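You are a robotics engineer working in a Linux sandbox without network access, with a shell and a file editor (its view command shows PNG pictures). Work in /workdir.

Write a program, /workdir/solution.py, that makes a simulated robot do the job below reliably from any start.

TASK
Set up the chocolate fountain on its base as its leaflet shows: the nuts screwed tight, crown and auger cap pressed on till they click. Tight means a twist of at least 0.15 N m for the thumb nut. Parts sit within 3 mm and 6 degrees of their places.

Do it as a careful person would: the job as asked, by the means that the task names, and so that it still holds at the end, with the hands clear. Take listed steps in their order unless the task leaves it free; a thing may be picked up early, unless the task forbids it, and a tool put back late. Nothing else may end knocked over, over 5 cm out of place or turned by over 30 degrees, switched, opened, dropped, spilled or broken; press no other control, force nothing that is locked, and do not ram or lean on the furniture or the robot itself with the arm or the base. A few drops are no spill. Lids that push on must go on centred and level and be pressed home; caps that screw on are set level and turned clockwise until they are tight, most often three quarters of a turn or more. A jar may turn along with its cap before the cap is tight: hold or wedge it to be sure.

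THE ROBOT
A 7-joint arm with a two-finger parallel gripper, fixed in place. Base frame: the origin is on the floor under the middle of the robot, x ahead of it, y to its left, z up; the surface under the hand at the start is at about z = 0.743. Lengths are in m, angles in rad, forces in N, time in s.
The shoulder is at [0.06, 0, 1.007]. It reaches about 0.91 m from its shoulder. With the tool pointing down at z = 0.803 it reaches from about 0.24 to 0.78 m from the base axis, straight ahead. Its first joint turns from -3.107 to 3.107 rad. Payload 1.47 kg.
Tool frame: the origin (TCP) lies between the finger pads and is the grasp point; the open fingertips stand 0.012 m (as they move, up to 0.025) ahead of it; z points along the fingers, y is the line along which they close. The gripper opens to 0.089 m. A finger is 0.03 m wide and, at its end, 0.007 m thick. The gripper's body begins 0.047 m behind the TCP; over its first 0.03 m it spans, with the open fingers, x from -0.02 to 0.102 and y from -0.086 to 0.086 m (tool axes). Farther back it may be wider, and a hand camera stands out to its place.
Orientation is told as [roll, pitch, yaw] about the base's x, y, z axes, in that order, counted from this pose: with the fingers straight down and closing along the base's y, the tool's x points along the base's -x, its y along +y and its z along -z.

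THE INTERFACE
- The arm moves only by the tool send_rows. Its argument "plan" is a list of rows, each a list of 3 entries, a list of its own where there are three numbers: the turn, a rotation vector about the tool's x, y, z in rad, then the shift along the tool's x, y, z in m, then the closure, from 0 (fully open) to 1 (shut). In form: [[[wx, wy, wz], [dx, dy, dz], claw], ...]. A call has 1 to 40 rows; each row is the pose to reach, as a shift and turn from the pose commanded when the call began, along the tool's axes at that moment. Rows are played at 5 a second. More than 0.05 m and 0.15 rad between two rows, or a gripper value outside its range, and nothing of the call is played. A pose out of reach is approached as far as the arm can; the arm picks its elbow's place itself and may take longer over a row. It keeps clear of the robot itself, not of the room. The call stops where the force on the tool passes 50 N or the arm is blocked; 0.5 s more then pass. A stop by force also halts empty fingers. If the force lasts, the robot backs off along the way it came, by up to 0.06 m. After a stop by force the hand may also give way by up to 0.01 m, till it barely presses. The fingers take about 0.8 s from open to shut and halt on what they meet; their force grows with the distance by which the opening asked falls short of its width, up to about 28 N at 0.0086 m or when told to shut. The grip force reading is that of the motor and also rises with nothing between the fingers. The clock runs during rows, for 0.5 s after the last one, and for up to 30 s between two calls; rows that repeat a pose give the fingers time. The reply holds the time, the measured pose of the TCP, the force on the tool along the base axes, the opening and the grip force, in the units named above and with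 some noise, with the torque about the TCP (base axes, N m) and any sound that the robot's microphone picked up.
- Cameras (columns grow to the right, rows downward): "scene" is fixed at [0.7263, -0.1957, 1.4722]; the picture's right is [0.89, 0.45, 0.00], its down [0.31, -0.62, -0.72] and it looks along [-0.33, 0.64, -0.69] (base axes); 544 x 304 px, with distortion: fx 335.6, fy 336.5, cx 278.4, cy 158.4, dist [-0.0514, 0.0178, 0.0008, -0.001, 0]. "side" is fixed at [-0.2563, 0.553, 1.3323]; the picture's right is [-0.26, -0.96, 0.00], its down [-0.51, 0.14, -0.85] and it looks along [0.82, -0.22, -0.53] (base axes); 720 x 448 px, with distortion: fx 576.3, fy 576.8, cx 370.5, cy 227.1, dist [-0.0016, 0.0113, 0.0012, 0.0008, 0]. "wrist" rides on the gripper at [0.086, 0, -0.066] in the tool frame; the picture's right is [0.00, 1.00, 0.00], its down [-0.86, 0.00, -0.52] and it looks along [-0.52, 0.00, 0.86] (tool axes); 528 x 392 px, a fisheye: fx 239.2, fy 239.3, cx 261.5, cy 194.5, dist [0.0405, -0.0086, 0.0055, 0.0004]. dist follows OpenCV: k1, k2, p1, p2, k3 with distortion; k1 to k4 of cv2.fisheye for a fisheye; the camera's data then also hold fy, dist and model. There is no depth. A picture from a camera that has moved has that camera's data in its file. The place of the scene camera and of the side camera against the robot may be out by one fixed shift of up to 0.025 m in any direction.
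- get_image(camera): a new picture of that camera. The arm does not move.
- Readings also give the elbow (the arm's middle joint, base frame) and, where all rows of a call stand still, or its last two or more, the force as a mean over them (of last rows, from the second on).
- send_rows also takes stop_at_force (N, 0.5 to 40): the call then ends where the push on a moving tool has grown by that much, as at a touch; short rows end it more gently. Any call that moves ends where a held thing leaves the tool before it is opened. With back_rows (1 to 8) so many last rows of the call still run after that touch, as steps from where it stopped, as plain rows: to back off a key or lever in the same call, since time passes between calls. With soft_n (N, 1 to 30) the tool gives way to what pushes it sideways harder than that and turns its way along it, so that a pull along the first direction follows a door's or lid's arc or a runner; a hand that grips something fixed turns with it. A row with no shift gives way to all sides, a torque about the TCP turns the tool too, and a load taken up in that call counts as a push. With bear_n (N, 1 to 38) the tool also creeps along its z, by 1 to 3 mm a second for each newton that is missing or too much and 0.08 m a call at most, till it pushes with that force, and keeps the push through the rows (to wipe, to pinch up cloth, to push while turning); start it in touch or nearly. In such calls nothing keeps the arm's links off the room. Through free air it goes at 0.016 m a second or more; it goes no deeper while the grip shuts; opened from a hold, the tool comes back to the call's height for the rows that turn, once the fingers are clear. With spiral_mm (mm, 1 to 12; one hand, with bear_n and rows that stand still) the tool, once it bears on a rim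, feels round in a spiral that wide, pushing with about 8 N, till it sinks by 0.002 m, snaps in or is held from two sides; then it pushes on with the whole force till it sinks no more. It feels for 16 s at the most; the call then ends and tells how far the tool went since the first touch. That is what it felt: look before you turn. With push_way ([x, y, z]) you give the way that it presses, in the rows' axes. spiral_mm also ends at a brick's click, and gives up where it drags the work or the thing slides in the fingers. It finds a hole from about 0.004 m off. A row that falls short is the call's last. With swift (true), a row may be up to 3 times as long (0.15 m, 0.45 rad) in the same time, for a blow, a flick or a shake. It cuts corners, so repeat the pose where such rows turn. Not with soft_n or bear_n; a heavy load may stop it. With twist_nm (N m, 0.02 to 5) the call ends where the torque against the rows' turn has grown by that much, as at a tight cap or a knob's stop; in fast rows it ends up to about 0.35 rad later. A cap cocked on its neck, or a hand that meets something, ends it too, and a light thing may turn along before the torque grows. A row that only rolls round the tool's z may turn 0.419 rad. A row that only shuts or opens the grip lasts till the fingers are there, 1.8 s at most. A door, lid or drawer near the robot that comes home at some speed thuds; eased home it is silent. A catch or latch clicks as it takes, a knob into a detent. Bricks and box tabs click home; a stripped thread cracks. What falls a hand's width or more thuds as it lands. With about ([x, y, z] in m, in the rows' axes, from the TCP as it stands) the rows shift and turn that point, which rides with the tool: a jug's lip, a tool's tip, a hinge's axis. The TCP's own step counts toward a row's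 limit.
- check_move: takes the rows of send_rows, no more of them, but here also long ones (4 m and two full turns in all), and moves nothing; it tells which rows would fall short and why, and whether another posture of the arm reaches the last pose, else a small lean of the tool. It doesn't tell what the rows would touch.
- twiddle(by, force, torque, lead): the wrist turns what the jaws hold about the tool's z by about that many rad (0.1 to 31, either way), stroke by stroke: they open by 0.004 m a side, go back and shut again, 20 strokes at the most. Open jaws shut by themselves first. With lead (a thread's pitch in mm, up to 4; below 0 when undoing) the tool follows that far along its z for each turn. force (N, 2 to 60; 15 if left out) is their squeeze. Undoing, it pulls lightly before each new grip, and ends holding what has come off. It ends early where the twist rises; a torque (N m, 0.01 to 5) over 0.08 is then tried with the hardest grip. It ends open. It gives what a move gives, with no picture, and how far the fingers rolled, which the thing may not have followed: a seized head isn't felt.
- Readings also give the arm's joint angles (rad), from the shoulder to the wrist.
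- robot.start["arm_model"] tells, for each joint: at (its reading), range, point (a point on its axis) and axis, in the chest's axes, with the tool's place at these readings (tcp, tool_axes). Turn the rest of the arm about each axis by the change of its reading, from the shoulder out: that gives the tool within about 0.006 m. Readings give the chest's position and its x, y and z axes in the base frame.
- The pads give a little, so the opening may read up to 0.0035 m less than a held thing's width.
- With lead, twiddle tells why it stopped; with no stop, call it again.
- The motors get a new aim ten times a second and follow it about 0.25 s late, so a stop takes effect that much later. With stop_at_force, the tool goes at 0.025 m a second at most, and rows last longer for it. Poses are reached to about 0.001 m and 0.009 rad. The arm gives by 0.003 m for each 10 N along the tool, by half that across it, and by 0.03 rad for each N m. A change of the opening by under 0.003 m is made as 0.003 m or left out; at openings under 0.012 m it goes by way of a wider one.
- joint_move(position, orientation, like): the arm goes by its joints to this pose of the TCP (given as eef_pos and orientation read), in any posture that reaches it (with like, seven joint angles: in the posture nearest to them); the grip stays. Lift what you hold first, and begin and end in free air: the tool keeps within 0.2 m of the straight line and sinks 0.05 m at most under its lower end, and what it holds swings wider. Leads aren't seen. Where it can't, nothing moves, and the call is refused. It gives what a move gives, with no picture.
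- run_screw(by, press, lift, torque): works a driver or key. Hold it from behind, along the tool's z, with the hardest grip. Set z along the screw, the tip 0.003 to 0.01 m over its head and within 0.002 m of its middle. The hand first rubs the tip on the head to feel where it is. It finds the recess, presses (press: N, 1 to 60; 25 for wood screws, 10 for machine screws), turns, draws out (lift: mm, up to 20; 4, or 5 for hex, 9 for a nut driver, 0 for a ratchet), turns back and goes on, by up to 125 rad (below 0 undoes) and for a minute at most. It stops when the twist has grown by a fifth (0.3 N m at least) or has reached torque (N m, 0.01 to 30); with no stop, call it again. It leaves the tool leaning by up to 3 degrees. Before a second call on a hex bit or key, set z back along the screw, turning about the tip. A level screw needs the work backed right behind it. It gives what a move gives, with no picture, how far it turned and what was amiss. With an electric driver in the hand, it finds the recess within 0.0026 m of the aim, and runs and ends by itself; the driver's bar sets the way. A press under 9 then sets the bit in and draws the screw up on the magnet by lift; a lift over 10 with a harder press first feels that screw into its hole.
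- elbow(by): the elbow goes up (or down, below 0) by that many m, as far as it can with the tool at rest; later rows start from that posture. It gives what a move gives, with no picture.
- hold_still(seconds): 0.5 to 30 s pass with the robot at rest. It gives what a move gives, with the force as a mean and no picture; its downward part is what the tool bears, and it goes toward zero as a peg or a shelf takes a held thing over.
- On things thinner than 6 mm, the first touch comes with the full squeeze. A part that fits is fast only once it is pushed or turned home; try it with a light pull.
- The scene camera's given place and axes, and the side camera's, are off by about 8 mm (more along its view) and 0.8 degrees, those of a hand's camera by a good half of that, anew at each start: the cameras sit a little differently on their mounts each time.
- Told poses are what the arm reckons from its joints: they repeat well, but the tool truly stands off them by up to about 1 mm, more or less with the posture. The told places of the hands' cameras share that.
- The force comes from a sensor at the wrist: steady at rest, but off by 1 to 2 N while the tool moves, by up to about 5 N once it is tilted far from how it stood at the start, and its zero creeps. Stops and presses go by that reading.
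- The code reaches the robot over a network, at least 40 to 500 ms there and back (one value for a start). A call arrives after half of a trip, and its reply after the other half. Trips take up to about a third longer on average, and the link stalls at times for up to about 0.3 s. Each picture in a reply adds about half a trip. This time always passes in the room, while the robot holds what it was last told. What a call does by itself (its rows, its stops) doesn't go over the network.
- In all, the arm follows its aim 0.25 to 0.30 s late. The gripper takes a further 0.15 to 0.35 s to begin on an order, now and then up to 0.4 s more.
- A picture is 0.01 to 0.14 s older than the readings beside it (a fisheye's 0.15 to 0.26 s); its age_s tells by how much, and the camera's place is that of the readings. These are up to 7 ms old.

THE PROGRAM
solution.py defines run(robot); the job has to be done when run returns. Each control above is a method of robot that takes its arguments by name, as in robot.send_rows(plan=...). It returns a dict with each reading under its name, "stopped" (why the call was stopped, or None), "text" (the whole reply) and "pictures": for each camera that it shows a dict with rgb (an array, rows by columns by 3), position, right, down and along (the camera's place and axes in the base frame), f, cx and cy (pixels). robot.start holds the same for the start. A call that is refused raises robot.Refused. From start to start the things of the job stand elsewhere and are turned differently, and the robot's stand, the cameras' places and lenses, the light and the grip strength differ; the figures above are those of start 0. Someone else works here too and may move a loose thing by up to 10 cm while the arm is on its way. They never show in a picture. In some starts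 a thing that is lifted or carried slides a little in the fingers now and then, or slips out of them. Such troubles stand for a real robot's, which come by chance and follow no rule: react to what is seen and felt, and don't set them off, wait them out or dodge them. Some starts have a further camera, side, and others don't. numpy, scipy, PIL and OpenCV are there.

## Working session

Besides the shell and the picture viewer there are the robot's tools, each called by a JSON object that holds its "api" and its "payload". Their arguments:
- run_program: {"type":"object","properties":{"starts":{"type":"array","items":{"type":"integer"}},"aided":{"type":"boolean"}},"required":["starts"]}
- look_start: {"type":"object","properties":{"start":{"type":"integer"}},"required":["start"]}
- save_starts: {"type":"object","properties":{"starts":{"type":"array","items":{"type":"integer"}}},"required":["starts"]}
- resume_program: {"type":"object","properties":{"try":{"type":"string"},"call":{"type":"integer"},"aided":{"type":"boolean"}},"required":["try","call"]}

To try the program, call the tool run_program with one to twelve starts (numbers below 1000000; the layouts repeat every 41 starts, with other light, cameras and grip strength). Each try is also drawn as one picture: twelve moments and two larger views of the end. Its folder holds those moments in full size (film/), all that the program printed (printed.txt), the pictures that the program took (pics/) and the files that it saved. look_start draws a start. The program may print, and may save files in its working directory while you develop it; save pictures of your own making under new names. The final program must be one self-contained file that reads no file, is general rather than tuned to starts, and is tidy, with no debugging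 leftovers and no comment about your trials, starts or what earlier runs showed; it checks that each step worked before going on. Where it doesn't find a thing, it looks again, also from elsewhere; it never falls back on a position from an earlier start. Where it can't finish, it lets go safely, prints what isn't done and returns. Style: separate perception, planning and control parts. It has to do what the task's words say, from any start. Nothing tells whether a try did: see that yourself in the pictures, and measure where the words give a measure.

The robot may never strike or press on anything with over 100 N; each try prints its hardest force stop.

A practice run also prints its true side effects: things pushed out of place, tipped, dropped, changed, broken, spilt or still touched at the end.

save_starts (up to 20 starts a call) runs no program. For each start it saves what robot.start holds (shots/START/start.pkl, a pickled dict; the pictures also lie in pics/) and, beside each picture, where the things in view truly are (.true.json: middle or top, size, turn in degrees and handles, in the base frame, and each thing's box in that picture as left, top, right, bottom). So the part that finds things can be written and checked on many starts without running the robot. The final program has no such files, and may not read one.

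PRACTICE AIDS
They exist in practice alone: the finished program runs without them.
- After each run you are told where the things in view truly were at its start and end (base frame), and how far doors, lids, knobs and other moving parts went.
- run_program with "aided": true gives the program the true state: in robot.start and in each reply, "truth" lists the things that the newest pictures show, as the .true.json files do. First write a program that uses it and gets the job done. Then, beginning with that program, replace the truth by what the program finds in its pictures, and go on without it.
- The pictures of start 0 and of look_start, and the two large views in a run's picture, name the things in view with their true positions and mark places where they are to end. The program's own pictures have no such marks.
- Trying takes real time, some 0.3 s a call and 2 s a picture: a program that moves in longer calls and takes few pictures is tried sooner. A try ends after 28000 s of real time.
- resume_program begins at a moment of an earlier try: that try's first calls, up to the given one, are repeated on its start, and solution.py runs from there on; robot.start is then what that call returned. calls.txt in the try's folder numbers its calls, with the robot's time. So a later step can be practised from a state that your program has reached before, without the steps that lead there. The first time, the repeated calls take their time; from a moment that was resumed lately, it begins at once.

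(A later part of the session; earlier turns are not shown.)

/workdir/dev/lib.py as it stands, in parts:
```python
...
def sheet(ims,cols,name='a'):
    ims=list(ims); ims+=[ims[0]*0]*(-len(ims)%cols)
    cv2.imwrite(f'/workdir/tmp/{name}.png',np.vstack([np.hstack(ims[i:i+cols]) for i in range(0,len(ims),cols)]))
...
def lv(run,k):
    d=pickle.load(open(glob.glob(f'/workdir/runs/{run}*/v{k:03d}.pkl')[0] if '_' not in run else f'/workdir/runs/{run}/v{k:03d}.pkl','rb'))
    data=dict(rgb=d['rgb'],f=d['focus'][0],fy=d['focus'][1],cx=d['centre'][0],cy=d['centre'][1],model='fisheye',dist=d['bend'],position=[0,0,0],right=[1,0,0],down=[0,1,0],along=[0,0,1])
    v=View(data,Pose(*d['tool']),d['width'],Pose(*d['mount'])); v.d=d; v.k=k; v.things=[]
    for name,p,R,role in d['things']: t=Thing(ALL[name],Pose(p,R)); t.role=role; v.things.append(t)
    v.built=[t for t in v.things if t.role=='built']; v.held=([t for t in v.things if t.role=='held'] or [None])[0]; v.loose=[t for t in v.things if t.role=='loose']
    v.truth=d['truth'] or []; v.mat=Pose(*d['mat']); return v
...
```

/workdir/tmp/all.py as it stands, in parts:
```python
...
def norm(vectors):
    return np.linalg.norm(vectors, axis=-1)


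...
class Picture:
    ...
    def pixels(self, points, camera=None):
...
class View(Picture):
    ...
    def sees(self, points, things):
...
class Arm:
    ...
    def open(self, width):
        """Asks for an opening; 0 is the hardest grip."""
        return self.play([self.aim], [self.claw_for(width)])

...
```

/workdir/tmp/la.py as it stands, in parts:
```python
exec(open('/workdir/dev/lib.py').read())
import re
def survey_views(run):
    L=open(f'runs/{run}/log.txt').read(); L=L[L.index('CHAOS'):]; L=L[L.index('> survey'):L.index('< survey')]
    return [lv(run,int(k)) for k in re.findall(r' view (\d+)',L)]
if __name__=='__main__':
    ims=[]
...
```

{"api": "run_program", "payload": {"starts": [200,203,206,209,212,215,218,221], "aided": true}}

```text
start 200: the program ran to its end; ended at 2690 s after 1115 calls; force stops 0; side effects: none; picture: runs/035_start200/film.png
truly, at the start (base frame, m): fountain base middle [0.5, 0.419, 0.791], turned -45.0 degrees; shaft seal middle [0.434, 0.552, 0.748], turned 173.0 degrees; fountain auger middle [0.344, 0.462, 0.824], turned -45.0 degrees; fountain tower middle [0.33, 0.594, 0.822], turned 135.0 degrees; crumb screen middle [0.215, 0.436, 0.755], turned -41.0 degrees; largest tier middle [0.665, 0.311, 0.756], turned -131.0 degrees; large tier middle [0.5, 0.091, 0.756], turned -129.0 degrees; small tier middle [0.537, 0.223, 0.756], turned -47.0 degrees; smallest tier middle [0.428, 0.277, 0.756], turned -54.0 degrees; thumb nut middle [0.435, 0.182, 0.751], turned -42.0 degrees; thumb nut middle [0.287, 0.285, 0.751], turned -127.0 degrees; thumb nut middle [0.379, 0.212, 0.751], turned -179.0 degrees; fountain crown middle [0.366, 0.345, 0.754], turned -43.0 degrees; auger cap middle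 [0.6, 0.17, 0.757], turned 141.0 degrees
truly, at the end (base frame, m): fountain base middle [0.498, 0.424, 0.791], turned -41.0 degrees; shaft seal middle [0.498, 0.424, 0.82], turned -154.0 degrees; fountain auger middle [0.498, 0.424, 0.906], turned -39.0 degrees; fountain tower middle [0.487, 0.427, 0.894], turned 79.0 degrees; crumb screen middle [0.497, 0.424, 0.827], turned -62.0 degrees; largest tier middle [0.498, 0.424, 0.865], turned -116.0 degrees; large tier middle [0.499, 0.425, 0.894], turned -125.0 degrees; small tier middle [0.498, 0.425, 0.921], turned -29.0 degrees; smallest tier middle [0.499, 0.351, 0.853], turned -55.0 degrees; thumb nut middle [0.449, 0.434, 0.827], turned -170.0 degrees; thumb nut middle [0.513, 0.378, 0.827], turned -27.0 degrees; thumb nut middle [0.53, 0.461, 0.827], turned -53.0 degrees; fountain crown middle [0.366, 0.345, 0.754], turned -43.0 degrees; auger cap middle [0.6, 0.17, 0.757], turned 141.0 degrees; chocolate fountain leaflet middle [0.747, 0.486, 0.873], turned -45.0 degrees; lantern cell middle [0.662, 0.071, 0.774], turned -45.0 degrees
Once more: the shaft seal does not go down.
chaos largest tier 4 14
Once more: the largest tier left the fingers.
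chaos large tier 10 17
Once more: the large tier left the fingers.
Once more: the large tier has slid in the fingers.
Once more: the large tier is no longer where it was.
chaos smallest tier 10 13
Once more: the smallest tier left the fingers.
Once more: the smallest tier is not to be found.
Once more: the smallest tier is not to be found.
Once more: the smallest tier is not to be found.
Once more: the smallest tier is not to be found.
Once more: the smallest tier is not to be found.
Once more: the smallest tier is not to be found.
chaos stop at 10
time 2690.2 calls 1115 views 188

start 203: the program ran to its end; ended at 2434 s after 1138 calls; force stops 0; side effects: none; picture: runs/035_start203/film.png
truly, at the start (base frame, m): fountain base middle [0.5, 0.419, 0.791], turned -45.0 degrees; shaft seal middle [0.271, 0.331, 0.748], turned -36.0 degrees; fountain auger middle [0.344, 0.462, 0.824], turned -45.0 degrees; fountain tower middle [0.401, 0.64, 0.822], turned 34.0 degrees; crumb screen middle [0.217, 0.43, 0.755], turned -45.0 degrees; largest tier middle [0.687, 0.3, 0.756], turned -165.0 degrees; large tier middle [0.534, 0.087, 0.756], turned 47.0 degrees; small tier middle [0.549, 0.239, 0.756], turned -45.0 degrees; smallest tier middle [0.441, 0.267, 0.756], turned -45.0 degrees; thumb nut middle [0.397, 0.314, 0.751], turned -24.0 degrees; thumb nut middle [0.409, 0.127, 0.75], turned -77.0 degrees; thumb nut middle [0.399, 0.207, 0.751], turned -62.0 degrees; fountain crown middle [0.329, 0.358, 0.754], turned -144.0 degrees; auger cap middle [0.622, 0.18, 0.757], turned 49.0 degrees; lantern cell middle [0.614, 0.022, 0.774], turned -45.0 degrees; lantern cell middle [0.662, 0.071, 0.774], turned -45.0 degrees
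truly, at the end (base frame, m): fountain base middle [0.497, 0.428, 0.791], turned -42.0 degrees; shaft seal middle [0.497, 0.428, 0.82], turned -156.0 degrees; fountain auger middle [0.497, 0.429, 0.906], turned -42.0 degrees; fountain tower middle [0.485, 0.431, 0.894], turned 78.0 degrees; crumb screen middle [0.497, 0.429, 0.827], turned -68.0 degrees; largest tier middle [0.497, 0.429, 0.865], turned -142.0 degrees; large tier middle [0.497, 0.429, 0.894], turned 110.0 degrees; small tier middle [0.497, 0.428, 0.921], turned -27.0 degrees; smallest tier middle [0.497, 0.428, 0.947], turned 55.0 degrees; thumb nut middle [0.512, 0.382, 0.827], turned -45.0 degrees; thumb nut middle [0.449, 0.438, 0.827], turned 72.0 degrees; thumb nut middle [0.529, 0.465, 0.827], turned 69.0 degrees; fountain crown middle [0.42, 0.4, 0.769], turned -104.0 degrees; auger cap middle [0.622, 0.18, 0.757], turned 49.0 degrees; lantern cell middle [0.662, 0.071, 0.774], turned -45.0 degrees; lantern cell middle [0.614, 0.022, 0.774], turned -45.0 degrees
chaos shaft seal 4 11
Once more: the shaft seal left the fingers.
chaos thumb nut 4 42
Once more: the thumb nut left the fingers.
chaos thumb nut 15 23
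Once more: the thumb nut left the fingers.
Once more: the fingers met something on their way to the thumb nut.
chaos large tier 4 16
Once more: the large tier left the fingers.
chaos smallest tier 6 13
Once more: the smallest tier left the fingers.
Once more: the smallest tier has slid in the fingers.
chaos crown 6 13
Once more: the crown left the fingers.
Once more: the crown is not to be found.
Once more: the crown is not to be found.
Once more: the crown is not to be found.
Once more: the crown is not to be found.
Once more: the crown is not to be found.
Once more: the crown is not to be found.
chaos stop at 11
time 2433.8 calls 1138 views 209

start 206: the program ran to its end; ended at 2635 s after 1346 calls; force stops 0; side effects: cf cap is still touched; picture: runs/035_start206/film.png
truly, at the start (base frame, m): fountain base middle [0.61, 0.391, 0.791], turned -47.0 degrees; shaft seal middle [0.441, 0.636, 0.748], turned -51.0 degrees; fountain auger middle [0.451, 0.426, 0.824], turned -45.0 degrees; fountain tower middle [0.543, 0.601, 0.822], turned -141.0 degrees; crumb screen middle [0.319, 0.402, 0.755], turned -45.0 degrees; largest tier middle [0.784, 0.239, 0.756], turned -45.0 degrees; large tier middle [0.634, 0.078, 0.756], turned -45.0 degrees; small tier middle [0.655, 0.204, 0.756], turned -45.0 degrees; smallest tier middle [0.552, 0.236, 0.756], turned -49.0 degrees; thumb nut middle [0.499, 0.479, 0.751], turned 37.0 degrees; thumb nut middle [0.459, 0.25, 0.751], turned -1.0 degrees; thumb nut middle [0.594, 0.159, 0.751], turned -149.0 degrees; fountain crown middle [0.438, 0.316, 0.754], turned 47.0 degrees; auger cap middle [0.547, 0.119, 0.757], turned -28.0 degrees; lantern cell middle [0.72, -0.013, 0.774], turned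 -45.0 degrees
truly, at the end (base frame, m): fountain base middle [0.59, 0.393, 0.791], turned -46.0 degrees; shaft seal middle [0.59, 0.393, 0.82], turned -91.0 degrees; fountain auger middle [0.59, 0.393, 0.906], turned -47.0 degrees; fountain tower middle [0.593, 0.382, 0.894], turned -167.0 degrees; crumb screen middle [0.591, 0.393, 0.827], turned -62.0 degrees; largest tier middle [0.59, 0.393, 0.865], turned -21.0 degrees; large tier middle [0.591, 0.393, 0.894], turned -21.0 degrees; small tier middle [0.59, 0.393, 0.921], turned -19.0 degrees; smallest tier middle [0.59, 0.393, 0.947], turned -33.0 degrees; thumb nut middle [0.601, 0.345, 0.827], turned 109.0 degrees; thumb nut middle [0.543, 0.407, 0.827], turned 176.0 degrees; thumb nut middle [0.625, 0.427, 0.827], turned -111.0 degrees; fountain crown middle [0.591, 0.393, 0.975], turned 44.0 degrees; auger cap middle [0.571, 0.262, 0.997], turned -113.0 degrees; lantern cell middle [0.768, 0.035, 0.774], turned -45.0 degrees; lantern cell middle [0.72, -0.013, 0.774], turned -45.0 degrees
chaos shaft seal 9 17
Once more: the shaft seal left the fingers.
Once more: the shaft seal is not seen square between the fingers.
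chaos thumb nut 10 49
Once more: the thumb nut left the fingers.
chaos small tier 4 14
Once more: the small tier left the fingers.
chaos auger cap 4 15
Once more: the auger cap left the fingers.
Once more: the auger cap does not go down.
Once more: the auger cap does not go down.
Once more: the auger cap does not go down.
Once more: the auger cap does not go down.
Once more: the auger cap does not go down.
Once more: the auger cap does not go down.
chaos stop at 12
'picked'] and key not in _C['done'] and s.held.shape is s.left[0]:
                                                                                       ~~~~~~^^^
IndexError: list index out of range

time 2634.5 calls 1346 views 175

start 209: the program ran to its end; ended at 528 s after 227 calls; force stops 0; side effects: none; picture: runs/035_start209/film.png
truly, at the start (base frame, m): fountain base middle [0.55, -0.107, 0.791], turned -90.0 degrees; shaft seal middle [0.505, 0.126, 0.748], turned -178.0 degrees; fountain auger middle [0.47, 0.033, 0.824], turned -90.0 degrees; fountain tower middle [0.644, 0.137, 0.821], turned -75.0 degrees; crumb screen middle [0.365, 0.111, 0.755], turned -90.0 degrees; largest tier middle [0.573, -0.335, 0.756], turned -90.0 degrees; large tier middle [0.318, -0.324, 0.756], turned 94.0 degrees; small tier middle [0.448, -0.298, 0.756], turned -93.0 degrees; smallest tier middle [0.378, -0.193, 0.756], turned -99.0 degrees; thumb nut middle [0.544, 0.074, 0.751], turned 97.0 degrees; thumb nut middle [0.306, -0.206, 0.751], turned 32.0 degrees; thumb nut middle [0.412, -0.097, 0.751], turned -77.0 degrees; fountain crown middle [0.404, -0.009, 0.754], turned -67.0 degrees; auger cap middle [0.342, -0.087, 0.757], turned 64.0 degrees; lantern cell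 middle [0.418, -0.468, 0.774], turned -90.0 degrees; lantern cell middle [0.35, -0.468, 0.774], turned -90.0 degrees
truly, at the end (base frame, m): fountain base middle [0.55, -0.107, 0.791], turned -90.0 degrees; shaft seal middle [0.541, -0.054, 0.82], turned 175.0 degrees; fountain auger middle [0.47, 0.033, 0.824], turned -90.0 degrees; fountain tower middle [0.644, 0.137, 0.821], turned -75.0 degrees; crumb screen middle [0.365, 0.111, 0.755], turned -90.0 degrees; largest tier middle [0.573, -0.335, 0.756], turned -90.0 degrees; large tier middle [0.318, -0.324, 0.756], turned 94.0 degrees; small tier middle [0.448, -0.298, 0.756], turned -93.0 degrees; smallest tier middle [0.378, -0.193, 0.756], turned -99.0 degrees; thumb nut middle [0.544, 0.074, 0.751], turned 97.0 degrees; thumb nut middle [0.306, -0.206, 0.751], turned 32.0 degrees; thumb nut middle [0.412, -0.097, 0.751], turned -77.0 degrees; fountain crown middle [0.404, -0.009, 0.754], turned -67.0 degrees; auger cap middle [0.342, -0.087, 0.757], turned 64.0 degrees; chocolate fountain leaflet middle [0.814, -0.213, 0.873], turned -82.0 degrees
chaos shaft seal 6 11
Once more: the shaft seal left the fingers.
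Once more: the fingers met something on their way to the shaft seal.
Once more: the fingers met something on their way to the shaft seal.
Once more: the fingers met something on their way to the shaft seal.
Once more: the fingers met something on their way to the shaft seal.
Once more: the fingers met something on their way to the shaft seal.
Once more: the fingers met something on their way to the shaft seal.
chaos stop at 0
time 528.2 calls 227 views 54

start 212: the program ran to its end; ended at 2143 s after 873 calls; force stops 0; side effects: none; picture: runs/035_start212/film.png
truly, at the start (base frame, m): fountain base middle [0.55, -0.107, 0.791], turned -90.0 degrees; shaft seal middle [0.327, -0.094, 0.748], turned -83.0 degrees; fountain auger middle [0.47, 0.033, 0.824], turned -90.0 degrees; fountain tower middle [0.627, 0.07, 0.822], turned -101.0 degrees; crumb screen middle [0.354, 0.107, 0.755], turned -89.0 degrees; largest tier middle [0.638, -0.314, 0.756], turned -7.0 degrees; large tier middle [0.353, -0.343, 0.756], turned -90.0 degrees; small tier middle [0.488, -0.281, 0.756], turned -160.0 degrees; smallest tier middle [0.356, -0.191, 0.756], turned 10.0 degrees; thumb nut middle [0.427, -0.193, 0.751], turned 62.0 degrees; thumb nut middle [0.468, -0.367, 0.751], turned -59.0 degrees; thumb nut middle [0.462, 0.092, 0.751], turned -126.0 degrees; fountain crown middle [0.394, -0.082, 0.754], turned -83.0 degrees; auger cap middle [0.286, -0.258, 0.757], turned -96.0 degrees
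truly, at the end (base frame, m): fountain base middle [0.55, -0.107, 0.791], turned -90.0 degrees; shaft seal middle [0.443, -0.11, 0.748], turned -79.0 degrees; fountain auger middle [0.47, 0.033, 0.824], turned -90.0 degrees; fountain tower middle [0.627, 0.07, 0.822], turned -101.0 degrees; crumb screen middle [0.354, 0.107, 0.755], turned -89.0 degrees; largest tier middle [0.638, -0.314, 0.756], turned -7.0 degrees; large tier middle [0.353, -0.343, 0.756], turned -90.0 degrees; small tier middle [0.488, -0.281, 0.756], turned -160.0 degrees; smallest tier middle [0.356, -0.191, 0.756], turned 10.0 degrees; thumb nut middle [0.427, -0.193, 0.751], turned 62.0 degrees; thumb nut middle [0.468, -0.367, 0.751], turned -59.0 degrees; thumb nut middle [0.462, 0.092, 0.751], turned -126.0 degrees; fountain crown middle [0.37, -0.04, 0.754], turned 105.0 degrees; auger cap middle [0.286, -0.258, 0.757], turned -96.0 degrees
chaos shaft seal 5 11
Once more: the shaft seal left the fingers.
Once more: the shaft seal cannot be gripped as it has to be.
Once more: the shaft seal cannot be gripped as it has to be.
Once more: the shaft seal cannot be gripped as it has to be.
Once more: the shaft seal cannot be gripped as it has to be.
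Once more: the shaft seal cannot be gripped as it has to be.
Once more: the shaft seal cannot be gripped as it has to be.
chaos stop at 0
time 2142.6 calls 873 views 162

start 215: the program ran to its end; ended at 1730 s after 683 calls; force stops 0; side effects: none; picture: runs/035_start215/film.png
truly, at the start (base frame, m): fountain base middle [0.648, 0.349, 0.791], turned -44.0 degrees; shaft seal middle [0.408, 0.476, 0.748], turned 67.0 degrees; fountain auger middle [0.486, 0.391, 0.824], turned -45.0 degrees; fountain tower middle [0.535, 0.562, 0.822], turned -79.0 degrees; crumb screen middle [0.329, 0.346, 0.755], turned -67.0 degrees; largest tier middle [0.827, 0.232, 0.756], turned 1.0 degrees; large tier middle [0.669, 0.042, 0.756], turned -45.0 degrees; small tier middle [0.69, 0.168, 0.756], turned -45.0 degrees; smallest tier middle [0.569, 0.215, 0.756], turned -45.0 degrees; thumb nut middle [0.541, 0.064, 0.75], turned -131.0 degrees; thumb nut middle [0.586, 0.466, 0.751], turned -153.0 degrees; thumb nut middle [0.503, 0.447, 0.751], turned 30.0 degrees; fountain crown middle [0.487, 0.286, 0.754], turned -56.0 degrees; auger cap middle [0.521, 0.14, 0.757], turned -15.0 degrees
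truly, at the end (base frame, m): fountain base middle [0.63, 0.342, 0.791], turned 44.0 degrees; shaft seal middle [0.63, 0.343, 0.82], turned 134.0 degrees; fountain auger middle [0.63, 0.343, 0.906], turned 44.0 degrees; fountain tower middle [0.622, 0.352, 0.894], turned 44.0 degrees; crumb screen middle [0.329, 0.346, 0.755], turned -67.0 degrees; largest tier middle [0.827, 0.232, 0.756], turned 1.0 degrees; large tier middle [0.669, 0.042, 0.756], turned -45.0 degrees; small tier middle [0.69, 0.168, 0.756], turned -45.0 degrees; smallest tier middle [0.569, 0.215, 0.756], turned -45.0 degrees; thumb nut middle [0.617, 0.295, 0.827], turned 69.0 degrees; thumb nut middle [0.63, 0.278, 0.826], turned 117.0 degrees; fountain crown middle [0.451, 0.251, 0.754], turned -127.0 degrees; auger cap middle [0.521, 0.14, 0.757], turned -15.0 degrees; lantern cell middle [0.803, 0.0, 0.774], turned -45.0 degrees; lantern cell middle [0.755, -0.048, 0.774], turned -45.0 degrees; battery lid middle [0.906, 0.046, 0.765], turned -45.0 degrees
chaos thumb nut 15 47
Once more: the thumb nut left the fingers.
Once more: the thumb nut is not to be found.
Once more: the thumb nut is not to be found.
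Once more: the thumb nut is not to be found.
Once more: the thumb nut is not to be found.
Once more: the hand cannot get at the toppled thumb nut.
Once more: the thumb nut is not to be found.
Once more: the thumb nut is not to be found.
chaos stop at 5
time 1729.5 calls 683 views 123

start 218: the program ran to its end; ended at 1981 s after 867 calls; force stops 0; side effects: none; picture: runs/035_start218/film.png
truly, at the start (base frame, m): fountain base middle [0.5, 0.348, 0.791], turned -45.0 degrees; shaft seal middle [0.424, 0.453, 0.748], turned 104.0 degrees; fountain auger middle [0.344, 0.391, 0.824], turned -45.0 degrees; fountain tower middle [0.314, 0.496, 0.822], turned 156.0 degrees; crumb screen middle [0.215, 0.372, 0.755], turned -45.0 degrees; largest tier middle [0.703, 0.266, 0.756], turned -63.0 degrees; large tier middle [0.528, 0.042, 0.756], turned -45.0 degrees; small tier middle [0.579, 0.185, 0.756], turned -44.0 degrees; smallest tier middle [0.405, 0.211, 0.756], turned 145.0 degrees; thumb nut middle [0.319, 0.239, 0.751], turned -142.0 degrees; thumb nut middle [0.611, 0.105, 0.751], turned -147.0 degrees; thumb nut middle [0.379, 0.425, 0.751], turned 28.0 degrees; fountain crown middle [0.354, 0.294, 0.754], turned 129.0 degrees; auger cap middle [0.483, 0.163, 0.757], turned -115.0 degrees
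truly, at the end (base frame, m): fountain base middle [0.494, 0.329, 0.791], turned -46.0 degrees; shaft seal middle [0.494, 0.329, 0.82], turned 92.0 degrees; fountain auger middle [0.494, 0.33, 0.906], turned -47.0 degrees; fountain tower middle [0.483, 0.333, 0.894], turned 74.0 degrees; crumb screen middle [0.494, 0.33, 0.827], turned -79.0 degrees; largest tier middle [0.494, 0.329, 0.868], turned -49.0 degrees; large tier middle [0.626, 0.141, 0.756], turned 37.0 degrees; small tier middle [0.494, 0.331, 0.921], turned -39.0 degrees; smallest tier middle [0.447, 0.249, 0.85], turned 155.0 degrees; thumb nut middle [0.447, 0.343, 0.827], turned -62.0 degrees; thumb nut middle [0.506, 0.282, 0.827], turned -142.0 degrees; thumb nut middle [0.529, 0.364, 0.827], turned -127.0 degrees; fountain crown middle [0.354, 0.294, 0.754], turned 129.0 degrees; auger cap middle [0.483, 0.163, 0.757], turned -115.0 degrees; lantern cell middle [0.662, 0.0, 0.774], turned -45.0 degrees; battery lid middle [0.764, 0.046, 0.765], turned -45.0 degrees
chaos large tier 12 16
Once more: the large tier left the fingers.
Once more: the large tier is not to be found.
Once more: the fingers met something on their way to the small tier.
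Once more: the fingers met something on their way to the small tier.
chaos smallest tier 8 12
Once more: the smallest tier left the fingers.
Once more: the fingers did not close well on the smallest tier.
Once more: the fingers did not close well on the smallest tier.
Once more: the fingers did not close well on the smallest tier.
Once more: the fingers did not close well on the smallest tier.
Once more: the fingers did not close well on the smallest tier.
Once more: the fingers did not close well on the smallest tier.
chaos stop at 10
time 1980.6 calls 867 views 144

start 221: the program ran to its end; ended at 1769 s after 751 calls; force stops 0; side effects: cf nut on the floor; picture: runs/035_start221/film.png
truly, at the start (base frame, m): fountain base middle [0.645, 0.35, 0.791], turned -43.0 degrees; shaft seal middle [0.457, 0.23, 0.748], turned 134.0 degrees; fountain auger middle [0.486, 0.391, 0.824], turned -45.0 degrees; fountain tower middle [0.503, 0.49, 0.822], turned -41.0 degrees; crumb screen middle [0.354, 0.368, 0.755], turned -42.0 degrees; largest tier middle [0.819, 0.203, 0.756], turned -45.0 degrees; large tier middle [0.669, 0.042, 0.756], turned -45.0 degrees; small tier middle [0.69, 0.168, 0.756], turned -45.0 degrees; smallest tier middle [0.583, 0.196, 0.756], turned -45.0 degrees; thumb nut middle [0.552, 0.051, 0.749], turned -79.0 degrees; thumb nut middle [0.725, 0.249, 0.751], turned -123.0 degrees; thumb nut middle [0.409, 0.261, 0.751], turned 135.0 degrees; fountain crown middle [0.485, 0.29, 0.754], turned 65.0 degrees; auger cap middle [0.743, 0.097, 0.757], turned -4.0 degrees
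truly, at the end (base frame, m): fountain base middle [0.645, 0.35, 0.791], turned -43.0 degrees; shaft seal middle [0.645, 0.351, 0.82], turned 60.0 degrees; fountain auger middle [0.644, 0.35, 0.906], turned -43.0 degrees; fountain tower middle [0.648, 0.34, 0.894], turned -164.0 degrees; crumb screen middle [0.354, 0.368, 0.755], turned -42.0 degrees; largest tier middle [0.819, 0.203, 0.756], turned -45.0 degrees; large tier middle [0.669, 0.042, 0.756], turned -45.0 degrees; small tier middle [0.69, 0.168, 0.756], turned -45.0 degrees; smallest tier middle [0.531, 0.142, 0.756], turned -35.0 degrees; thumb nut middle [0.56, 0.238, 0.008], turned -112.0 degrees; thumb nut middle [0.597, 0.362, 0.827], turned 129.0 degrees; thumb nut middle [0.537, 0.35, 0.754], turned 52.0 degrees; fountain crown middle [0.467, 0.249, 0.754], turned -91.0 degrees; auger cap middle [0.743, 0.097, 0.757], turned -4.0 degrees; lantern cell middle [0.755, -0.048, 0.774], turned -45.0 degrees; lantern cell middle [0.803, 0.0, 0.774], turned -45.0 degrees
chaos shaft seal 3 11
Once more: the shaft seal left the fingers.
Once more: the shaft seal is no longer where it was.
Once more: the shaft seal left the fingers.
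chaos thumb nut 6 12
Once more: the thumb nut left the fingers.
chaos thumb nut 10 27
Once more: the thumb nut left the fingers.
Once more: the thumb nut is not to be found.
Once more: the thumb nut is not to be found.
Once more: the thumb nut is not to be found.
Once more: the thumb nut is not to be found.
Once more: the thumb nut cannot be gripped as it has to be.
Once more: the thumb nut is not to be found.
chaos stop at 4
time 1769.0 calls 751 views 153
```

```bash
cd /workdir; for d in runs/0[12]*_start* runs/03[01]_start*; do [ -f $d/log.txt ] || continue; grep -q CHAOS $d/log.txt && continue; grep -E "TROUBLE.*(left the fingers|has slid|not seen square|did not come up)" $d/log.txt | sed "s/  */ /g; s|^|${d#runs/}|" ; done | cut -c1-110 | head -70; ls runs | sed 's/_.*//' | uniq -c | tr '\n' ' ' | head -c 1500
```

```text
027_start12 578 1335.8 TROUBLE travel the large tier left the fingers
027_start7 262 561.0 TROUBLE pick the thumb nut is not seen square between the fingers
028_start12 584 1303.3 TROUBLE travel the large tier left the fingers
028_start14 53 162.7 TROUBLE pick the shaft seal did not come up: stopped in row 2: the held thing left the to
028_start15 467 1148.3 TROUBLE travel the largest tier left the fingers
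028_start18 30 80.2 TROUBLE pick the shaft seal did not come up: stopped in row 3: the held thing left the too
028_start22 835 2052.4 TROUBLE travel the large tier left the fingers
028_start28 426 945.8 TROUBLE pick the largest tier did not come up: stopped in row 7: the held thing left the
030_start12 34 82.1 TROUBLE pick the shaft seal is not seen square between the fingers
030_start20 149 282.5 TROUBLE travel the thumb nut left the fingers
030_start22 35 90.2 TROUBLE pick the shaft seal is not seen square between the fingers
030_start22 516 1169.0 TROUBLE pick the crumb screen did not come up: stopped in row 5: the held thing left th
030_start27 143 267.7 TROUBLE travel the thumb nut left the fingers
030_start28 527 1144.8 TROUBLE pick the crown did not come up: stopped in row 7: the held thing left the tool;
030_start29 489 1129.3 TROUBLE travel the crumb screen left the fingers
030_start29 518 1195.2 TROUBLE pick the crumb screen did not come up: stopped in row 7: the held thing left th
030_start29 616 1379.2 TROUBLE travel the large tier left the fingers
031_start34 39 102.0 TROUBLE travel the shaft seal left the fingers
031_start34 502 1137.3 TROUBLE bring the crumb screen has slid in the fingers
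031_start34 657 1415.2 TROUBLE pick the crown did not come up: stopped in row 6: the held thing left the tool;
031_start38 472 1111.1 TROUBLE pick the thumb nut is not seen square between the fingers
031_start39 461 1175.1 TROUBLE pick the crumb screen did not come up: stopped in row 6: the held thing left th
      1 003       1 004       1 005       3 006       1 007       1 008       1 009       1 010       1 011       1 012       1 013       1 014       1 015       1 016       1 017       1 018       1 019       1 020      10 021       1 022       4 023       4 024       3 025      10 026      12 027      12 028      12 029      12 030      11 031       6 032       4 033       2 034       8 035 
```

```bash
cd /workdir && for d in runs/02[78]_start* runs/03[01]_start*; do grep -B6 -E "TROUBLE travel.*(left the fingers)" $d/log.txt | grep -E "held thing|fit_held|> travel" | sed "s/  */ /g; s|^|${d#runs/}|" | sed 's/-> <.*//' ; done | cut -c1-230 | head -50
```

```text
027_start12 577 1330.0 = fit_held <large tier [608.6 74. 781.5] t1.2 s0.63> 
027_start12 577 1330.0 > travel P[ 607.8 390.3 1040.8]h106/55
027_start12 578 1335.8 . send 40 [ 553.1 167.3 1169.5] F [0.2 0.9 0.1] T-0.13 h155.9 w 6.2 g 2 q [ 0.5 -0.2 0. 2. -0.8 1. 1.3] e1.30 heard: thud stopped in row 16: the held thing left the tool; the commanded pose is now the measur
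028_start12 583 1301.3 = fit_held <large tier [608.3 73.9 782.3] t2.1 s0.61> 
028_start12 583 1301.3 > travel P[ 581.6 371.7 1040.6]h-46/55
028_start12 584 1303.3 . send 17 [604.9 84.4 994.4] F [-0.2 0.4 -0.2] T-0.04 h97.7 w 5.5 g 3 q [ 0.7 0.4 -0.2 1.6 -0.8 1.5 2.1] e1.25 heard: thud stopped in row 5: the held thing left the tool; the commanded pose is now the measur
028_start15 466 1146.0 = fit_held <largest tier [722.8 253.2 784. ] t0.2 s0.79> 
028_start15 466 1146.0 > travel P[ 567.6 364.1 1039. ]h106/62
028_start15 467 1148.3 . send 16 [722.1 238.9 993.2] F [-0.7 1.2 1.1] T-0.08 h-89.5 w 0.0 g 19 q [-0.1 0.8 0.2 1.2 1. 1.3 -1.8] e1.18 stopped in row 5: the held thing left the tool; the commanded pose is now the measured one
028_start22 834 2050.0 = fit_held <large tier [599.1 -27.4 784. ] t1.7 s0.69> 
028_start22 834 2050.0 > travel P[ 548.5 292.8 1040.4]h-75/55
028_start22 835 2052.4 . send 18 [601.6 -18.3 985.6] F [ 0.7 0.2 -1.3] T-0.05 h69.1 w 22.4 g 2 q [ 0.5 0.7 -0.3 1.3 -0.6 1.7 2.2] e1.21 heard: thud stopped in row 5: the held thing left the tool; the commanded pose is now the meas
030_start20 148 277.7 = fit_held <thumb nut [ 411.6 -194.3 782.6] t1.1 s0.56> 
030_start20 148 277.7 > travel P[614.6 -98.9 870.8]h-2/21
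030_start20 149 282.5 . send 33 [ 453. -200.4 1110.8] F [ 0. -0.2 0.3] T-0.01 h79.0 w 0.0 g 20 q [-0.4 -0. -0.2 1.7 0.3 1.6 1.1] e1.30 heard: thud stopped in row 13: the held thing left the tool; the commanded pose is now the meas
030_start27 142 264.9 = fit_held <thumb nut [276.5 213.5 782.8] t2.0 s0.52> 
030_start27 142 264.9 > travel P[412.9 406.9 869.2]h164/21
030_start27 143 267.7 . send 40 [301.6 231.7 894.7] F [ 0.7 0. -0.9] T0.04 h140.6 w 0.0 g 22 q [ 0.3 -0.4 0.3 2.7 0.6 0.9 0.9] e1.30 heard: thud stopped in row 9: the held thing left the tool; the commanded pose is now the measure
030_start29 488 1127.5 = fit_held <crumb screen [327.1 406.4 783.2] t0.2 s0.78> 
030_start29 488 1127.5 > travel P[ 529.1 368.5 1042.4]h-58/45
030_start29 489 1129.3 . send 16 [278.7 358. 962.9] F [-0.4 -0.2 -0.4] T0.03 h139.7 w 0.0 g 21 q [ 1.4 0.1 -0. 2. -0.7 1.5 2.3] e1.29 stopped in row 4: the held thing left the tool; the commanded pose is now the measured one
030_start29 615 1376.7 = fit_held <large tier [634.2 78. 783.3] t0.7 s0.76> 
030_start29 615 1376.7 > travel P[ 581.7 404.1 1037.7]h-38/62
030_start29 616 1379.2 . send 18 [ 630.2 88.2 1011.9] F [ 0.2 0.5 -0.3] T-0.05 h108.9 w 0.0 g 14 q [ 0.8 0.4 -0.3 1.7 -1. 1.4 2. ] e1.25 heard: thud stopped in row 5: the held thing left the tool; the commanded pose is now the mea
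031_start34 38 98.6 = fit_held <shaft seal [380.7 191.1 782.9] t0.1 s0.79> 
031_start34 38 98.6 > travel P[605.3 316.8 877.3]h96/24
031_start34 39 102.0 . send 14 [604.1 316.4 895.2] F [ 0.3 0.8 -0.3] T-0.03 h-84.2 w 19.3 g 3 q [ 0.6 0.8 0. 1. -0.4 1.5 -0.9] e1.16 stopped in row 12: the held thing left the tool; the commanded pose is now the measured on
```

```bash
cd /workdir
cat > tmp/w1.py <<'E'
exec(open('/workdir/dev/lib.py').read())
import re
def after_last_chaos(run):
    L=open(f'runs/{run}/log.txt').read(); L=L[L.rindex('CHAOS'):]
    return [int(k) for k in re.findall(r' view (\d+)',L)]
def crop(v,p,half=0.07,size=300,text=''):
    c=v.pixels(np.array([p]))[0]; h=half*239/norm(v.camera.p-p); s=size/(2*h)
    im=cv2.warpAffine(v.rgb[...,::-1],np.array([[s,0,-(c[0]-h)*s],[0,s,-(c[1]-h)*s]]),(size,size),flags=cv2.INTER_CUBIC)
    cv2.putText(im,text,(3,14),0,.45,(0,255,255)); return im
if __name__=='__main__':
    ims=[]
    for run,name,p in [('035_start200','smallest tier',(0.499,0.351,0.853)),('035_start203','fountain crown',(0.42,0.4,0.769)),('035_start215','thumb nut',(0.63,0.278,0.826)),('035_start218','smallest tier',(0.447,0.249,0.85)),('035_start209','shaft seal',(0.541,-0.054,0.82)),('035_start212','shaft seal',(0.443,-0.11,0.748)),('035_start221','thumb nut',(0.537,0.35,0.754))]:
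        ks=after_last_chaos(run); V=[lv(run,k) for k in (ks[:14] if run[-3:] not in('212','221') else ks[-14:])]; p=np.array(p)
        tr=[x for u in V for x in u.truth if x['name']==name and norm(np.array(x['centre'])-p)<.01]
        print(run,[(x['centre'],x['tilt']) for x in tr[:1]],len(tr))
        near=sorted([v for v in V if v.sees(p[None],[])[0]],key=lambda v:(not v.sees(p[None],v.built)[0],norm(v.camera.p-p)))[:2]
        ims+=[crop(v,p,text=run[-3:]+' v%d'%v.k,size=250) for v in near]
    sheet(ims,5)
E
python3 tmp/w1.py
```

```text
035_start200 [([0.499, 0.351, 0.853], 73)] 14
035_start203 [([0.42, 0.4, 0.769], 76)] 14
035_start215 [] 0
035_start218 [] 0
035_start209 [([0.541, -0.054, 0.82], 180)] 14
035_start212 [([0.443, -0.11, 0.748], 0)] 14
035_start221 [([0.537, 0.35, 0.754], 90)] 14
```

View /workdir/tmp/a.png

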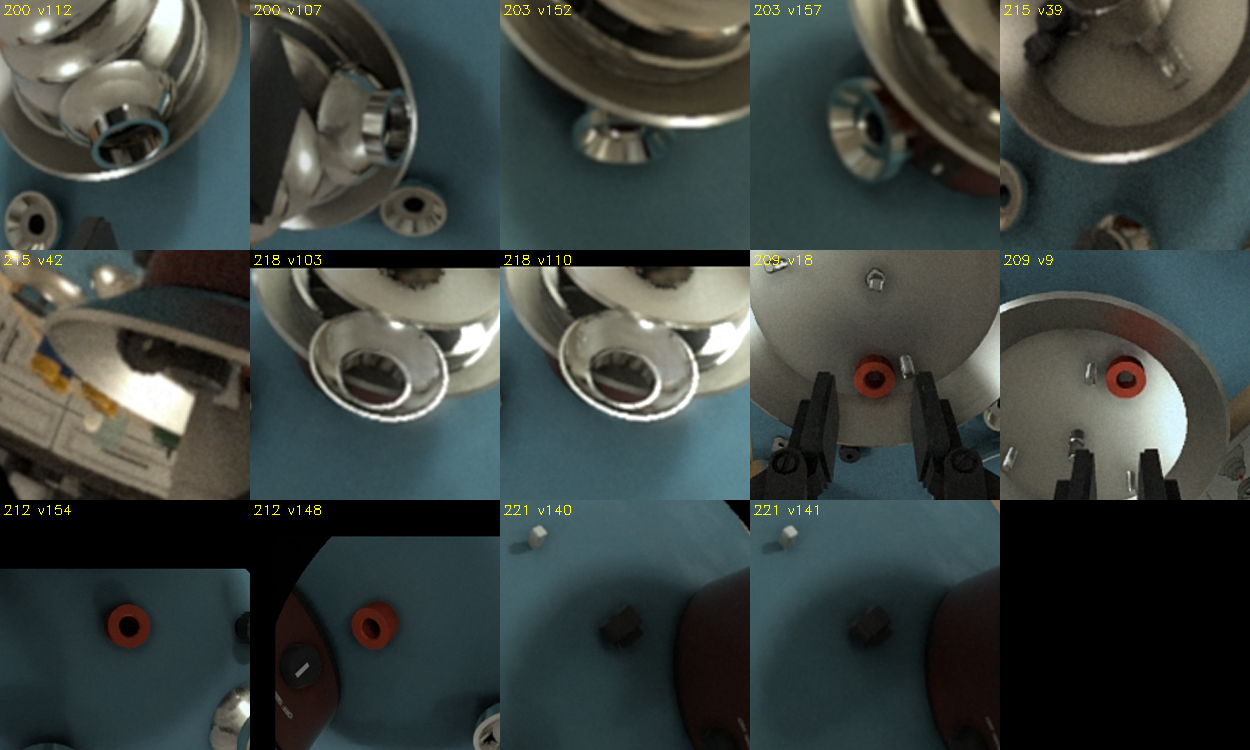

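```bash
cd /workdir && W=150 dev/L 035_start212 | sed -n '/CHAOS/,$p' | grep -vE "come_down|fit_fountain|close_on|> survey|recover|fallen_onto|> release|< put_down" | head -50
```

```text
 63 177.7 CHAOS ('shaft seal', 13) 5 of 11
 64 178.9 TROUBLE bring the shaft seal left the fingers
 65 180.5 > lift_clear
 66 181.5 < lift_clear cpu0
 68 182.5 = fit_held <shaft seal [ 488.8 -107.9 878.3] t0.4 s0.60> -> <shaft seal [ 488.8 -107.9 878.3] t0.4 s0.01> 0.0089
 68 182.5 > refind_fountain
 76 197.7 < refind_fountain cpu2
 76 197.7 > put_down
 80 211.6 > fit_next
 98 243.3 < survey [<base [ 549.6 -107. 815.2] t0.0 y0.2 s0.65> <tower [615.1 73.1 742.3] t0.2 y-11.2 s0.68> <crumb screen [354.7 107.4 742.6]
 98 243.3 > pick <crown [394.4 -81.3 743.6] t0.3 s0.70> None
 103 277.4 = refit <crown [394.4 -81.3 743.6] t0.3 s0.70> -> <crown [394.6 -81.9 743. ] t0.6 s0.69> True
 106 280.8 = refit <crown [394.6 -81.9 743. ] t0.6 s0.69> -> <crown [394.6 -82. 743.1] t1.0 s0.62> True
 112 290.0 = fit_held <crown [394.3 -82.6 782.9] t0.8 s0.62> -> <crown [394.3 -82.6 783. ] t0.6 s0.62> 0.6154
 112 290.0 > put_down
 118 307.6 > pick <crown [384.9 -40.2 743.3] t0.1 s0.62> None
 124 327.4 = refit <crown [384.9 -40.2 743.3] t0.1 s0.62> -> <crown [385.3 -39.8 743.1] t0.7 s0.64> True
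 127 330.8 = refit <crown [385.3 -39.8 743.1] t0.7 s0.64> -> <crown [385.1 -39.8 743.1] t0.9 s0.65> True
 133 340.1 = fit_held <crown [384.2 -39.5 783.4] t1.0 s0.65> -> <crown [384.1 -39.4 783.3] t1.0 s0.60> 0.5987
 133 340.1 > put_down
 138 356.3 > pick <crown [369.7 -39.9 743.4] t0.1 s0.60> None
 138 356.3 > untangle
 140 368.4 < untangle cpu0
 145 381.7 = refit <crown [369.7 -39.9 743.4] t0.1 s0.60> -> <crown [369.9 -40.2 743.1] t0.2 s0.65> True
 148 385.1 = refit <crown [369.9 -40.2 743.1] t0.2 s0.65> -> <crown [369.8 -40.2 743.1] t0.3 s0.66> True
 154 394.5 = fit_held <crown [370.2 -39.7 782.8] t0.2 s0.66> -> <crown [370.3 -39.7 782.9] t0.2 s0.64> 0.6418
 154 394.5 > put_down
 158 402.4 > pick <crown [369.9 -39.8 743. ] t0.1 s0.64> None
 163 416.0 = refit <crown [369.9 -39.8 743. ] t0.1 s0.64> -> <crown [370.1 -39.2 742.9] t0.5 s0.64> True
 166 419.4 = refit <crown [370.1 -39.2 742.9] t0.5 s0.64> -> <crown [369.9 -39.4 743. ] t0.3 s0.67> True
 172 428.6 = fit_held <crown [369.6 -39. 782.9] t0.3 s0.67> -> <crown [369.5 -39.1 782.9] t0.2 s0.64> 0.6395
 172 428.6 > put_down
 176 437.9 > pick <crown [369.6 -40.1 743.4] t0.2 s0.64> None
 182 458.3 = refit <crown [369.6 -40.1 743.4] t0.2 s0.64> -> <crown [370.1 -40.3 743. ] t0.4 s0.73> True
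 186 462.9 = refit <crown [370.1 -40.3 743. ] t0.4 s0.73> -> <crown [369.9 -40.2 743.6] t0.6 s0.68> True
 192 471.9 = fit_held <crown [369.6 -39.9 783.3] t0.7 s0.68> -> <crown [369.7 -39.9 783.2] t0.5 s0.67> 0.6686
 192 471.9 > put_down
 197 487.9 TROUBLE fit_next the shaft seal cannot be gripped as it has to be
 200 492.5 > fit_next
 240 603.4 < survey [<base [ 549.6 -106.8 815.5] t0.0 y0.1 s0.65> <tower [615.2 72.5 743. ] t0.1 y-11.2 s0.66> <crumb screen [354.7 107.2 743.4]
 240 603.4 > pick <crown [385.7 -39.6 743.5] t0.5 s0.71> None
 245 645.6 = refit <crown [385.7 -39.6 743.5] t0.5 s0.71> -> <crown [385.3 -40.2 743.4] t0.4 s0.70> True
 249 650.4 = refit <crown [385.3 -40.2 743.4] t0.4 s0.70> -> <crown [385.1 -40.1 743.2] t0.4 s0.65> True
 255 659.6 = fit_held <crown [385.5 -39.9 782.7] t0.4 s0.65> -> <crown [384.8 -40.2 782.6] t0.3 s0.58> 0.5789
 255 659.6 > put_down
 259 669.8 > pick <crown [369.8 -55.6 743.1] t0.4 s0.58> None
 264 683.4 = refit <crown [369.8 -55.6 743.1] t0.4 s0.58> -> <crown [370.6 -56.4 743.1] t0.3 s0.68> True
 267 686.9 = refit <crown [370.6 -56.4 743.1] t0.3 s0.68> -> <crown [370.7 -56.7 743.7] t0.6 s0.71> True
 273 696.3 = fit_held <crown [369.9 -56.9 783.1] t0.4 s0.71> -> <crown [369.6 -56.4 782.9] t0.3 s0.60> 0.5978
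 273 696.3 > put_down
```

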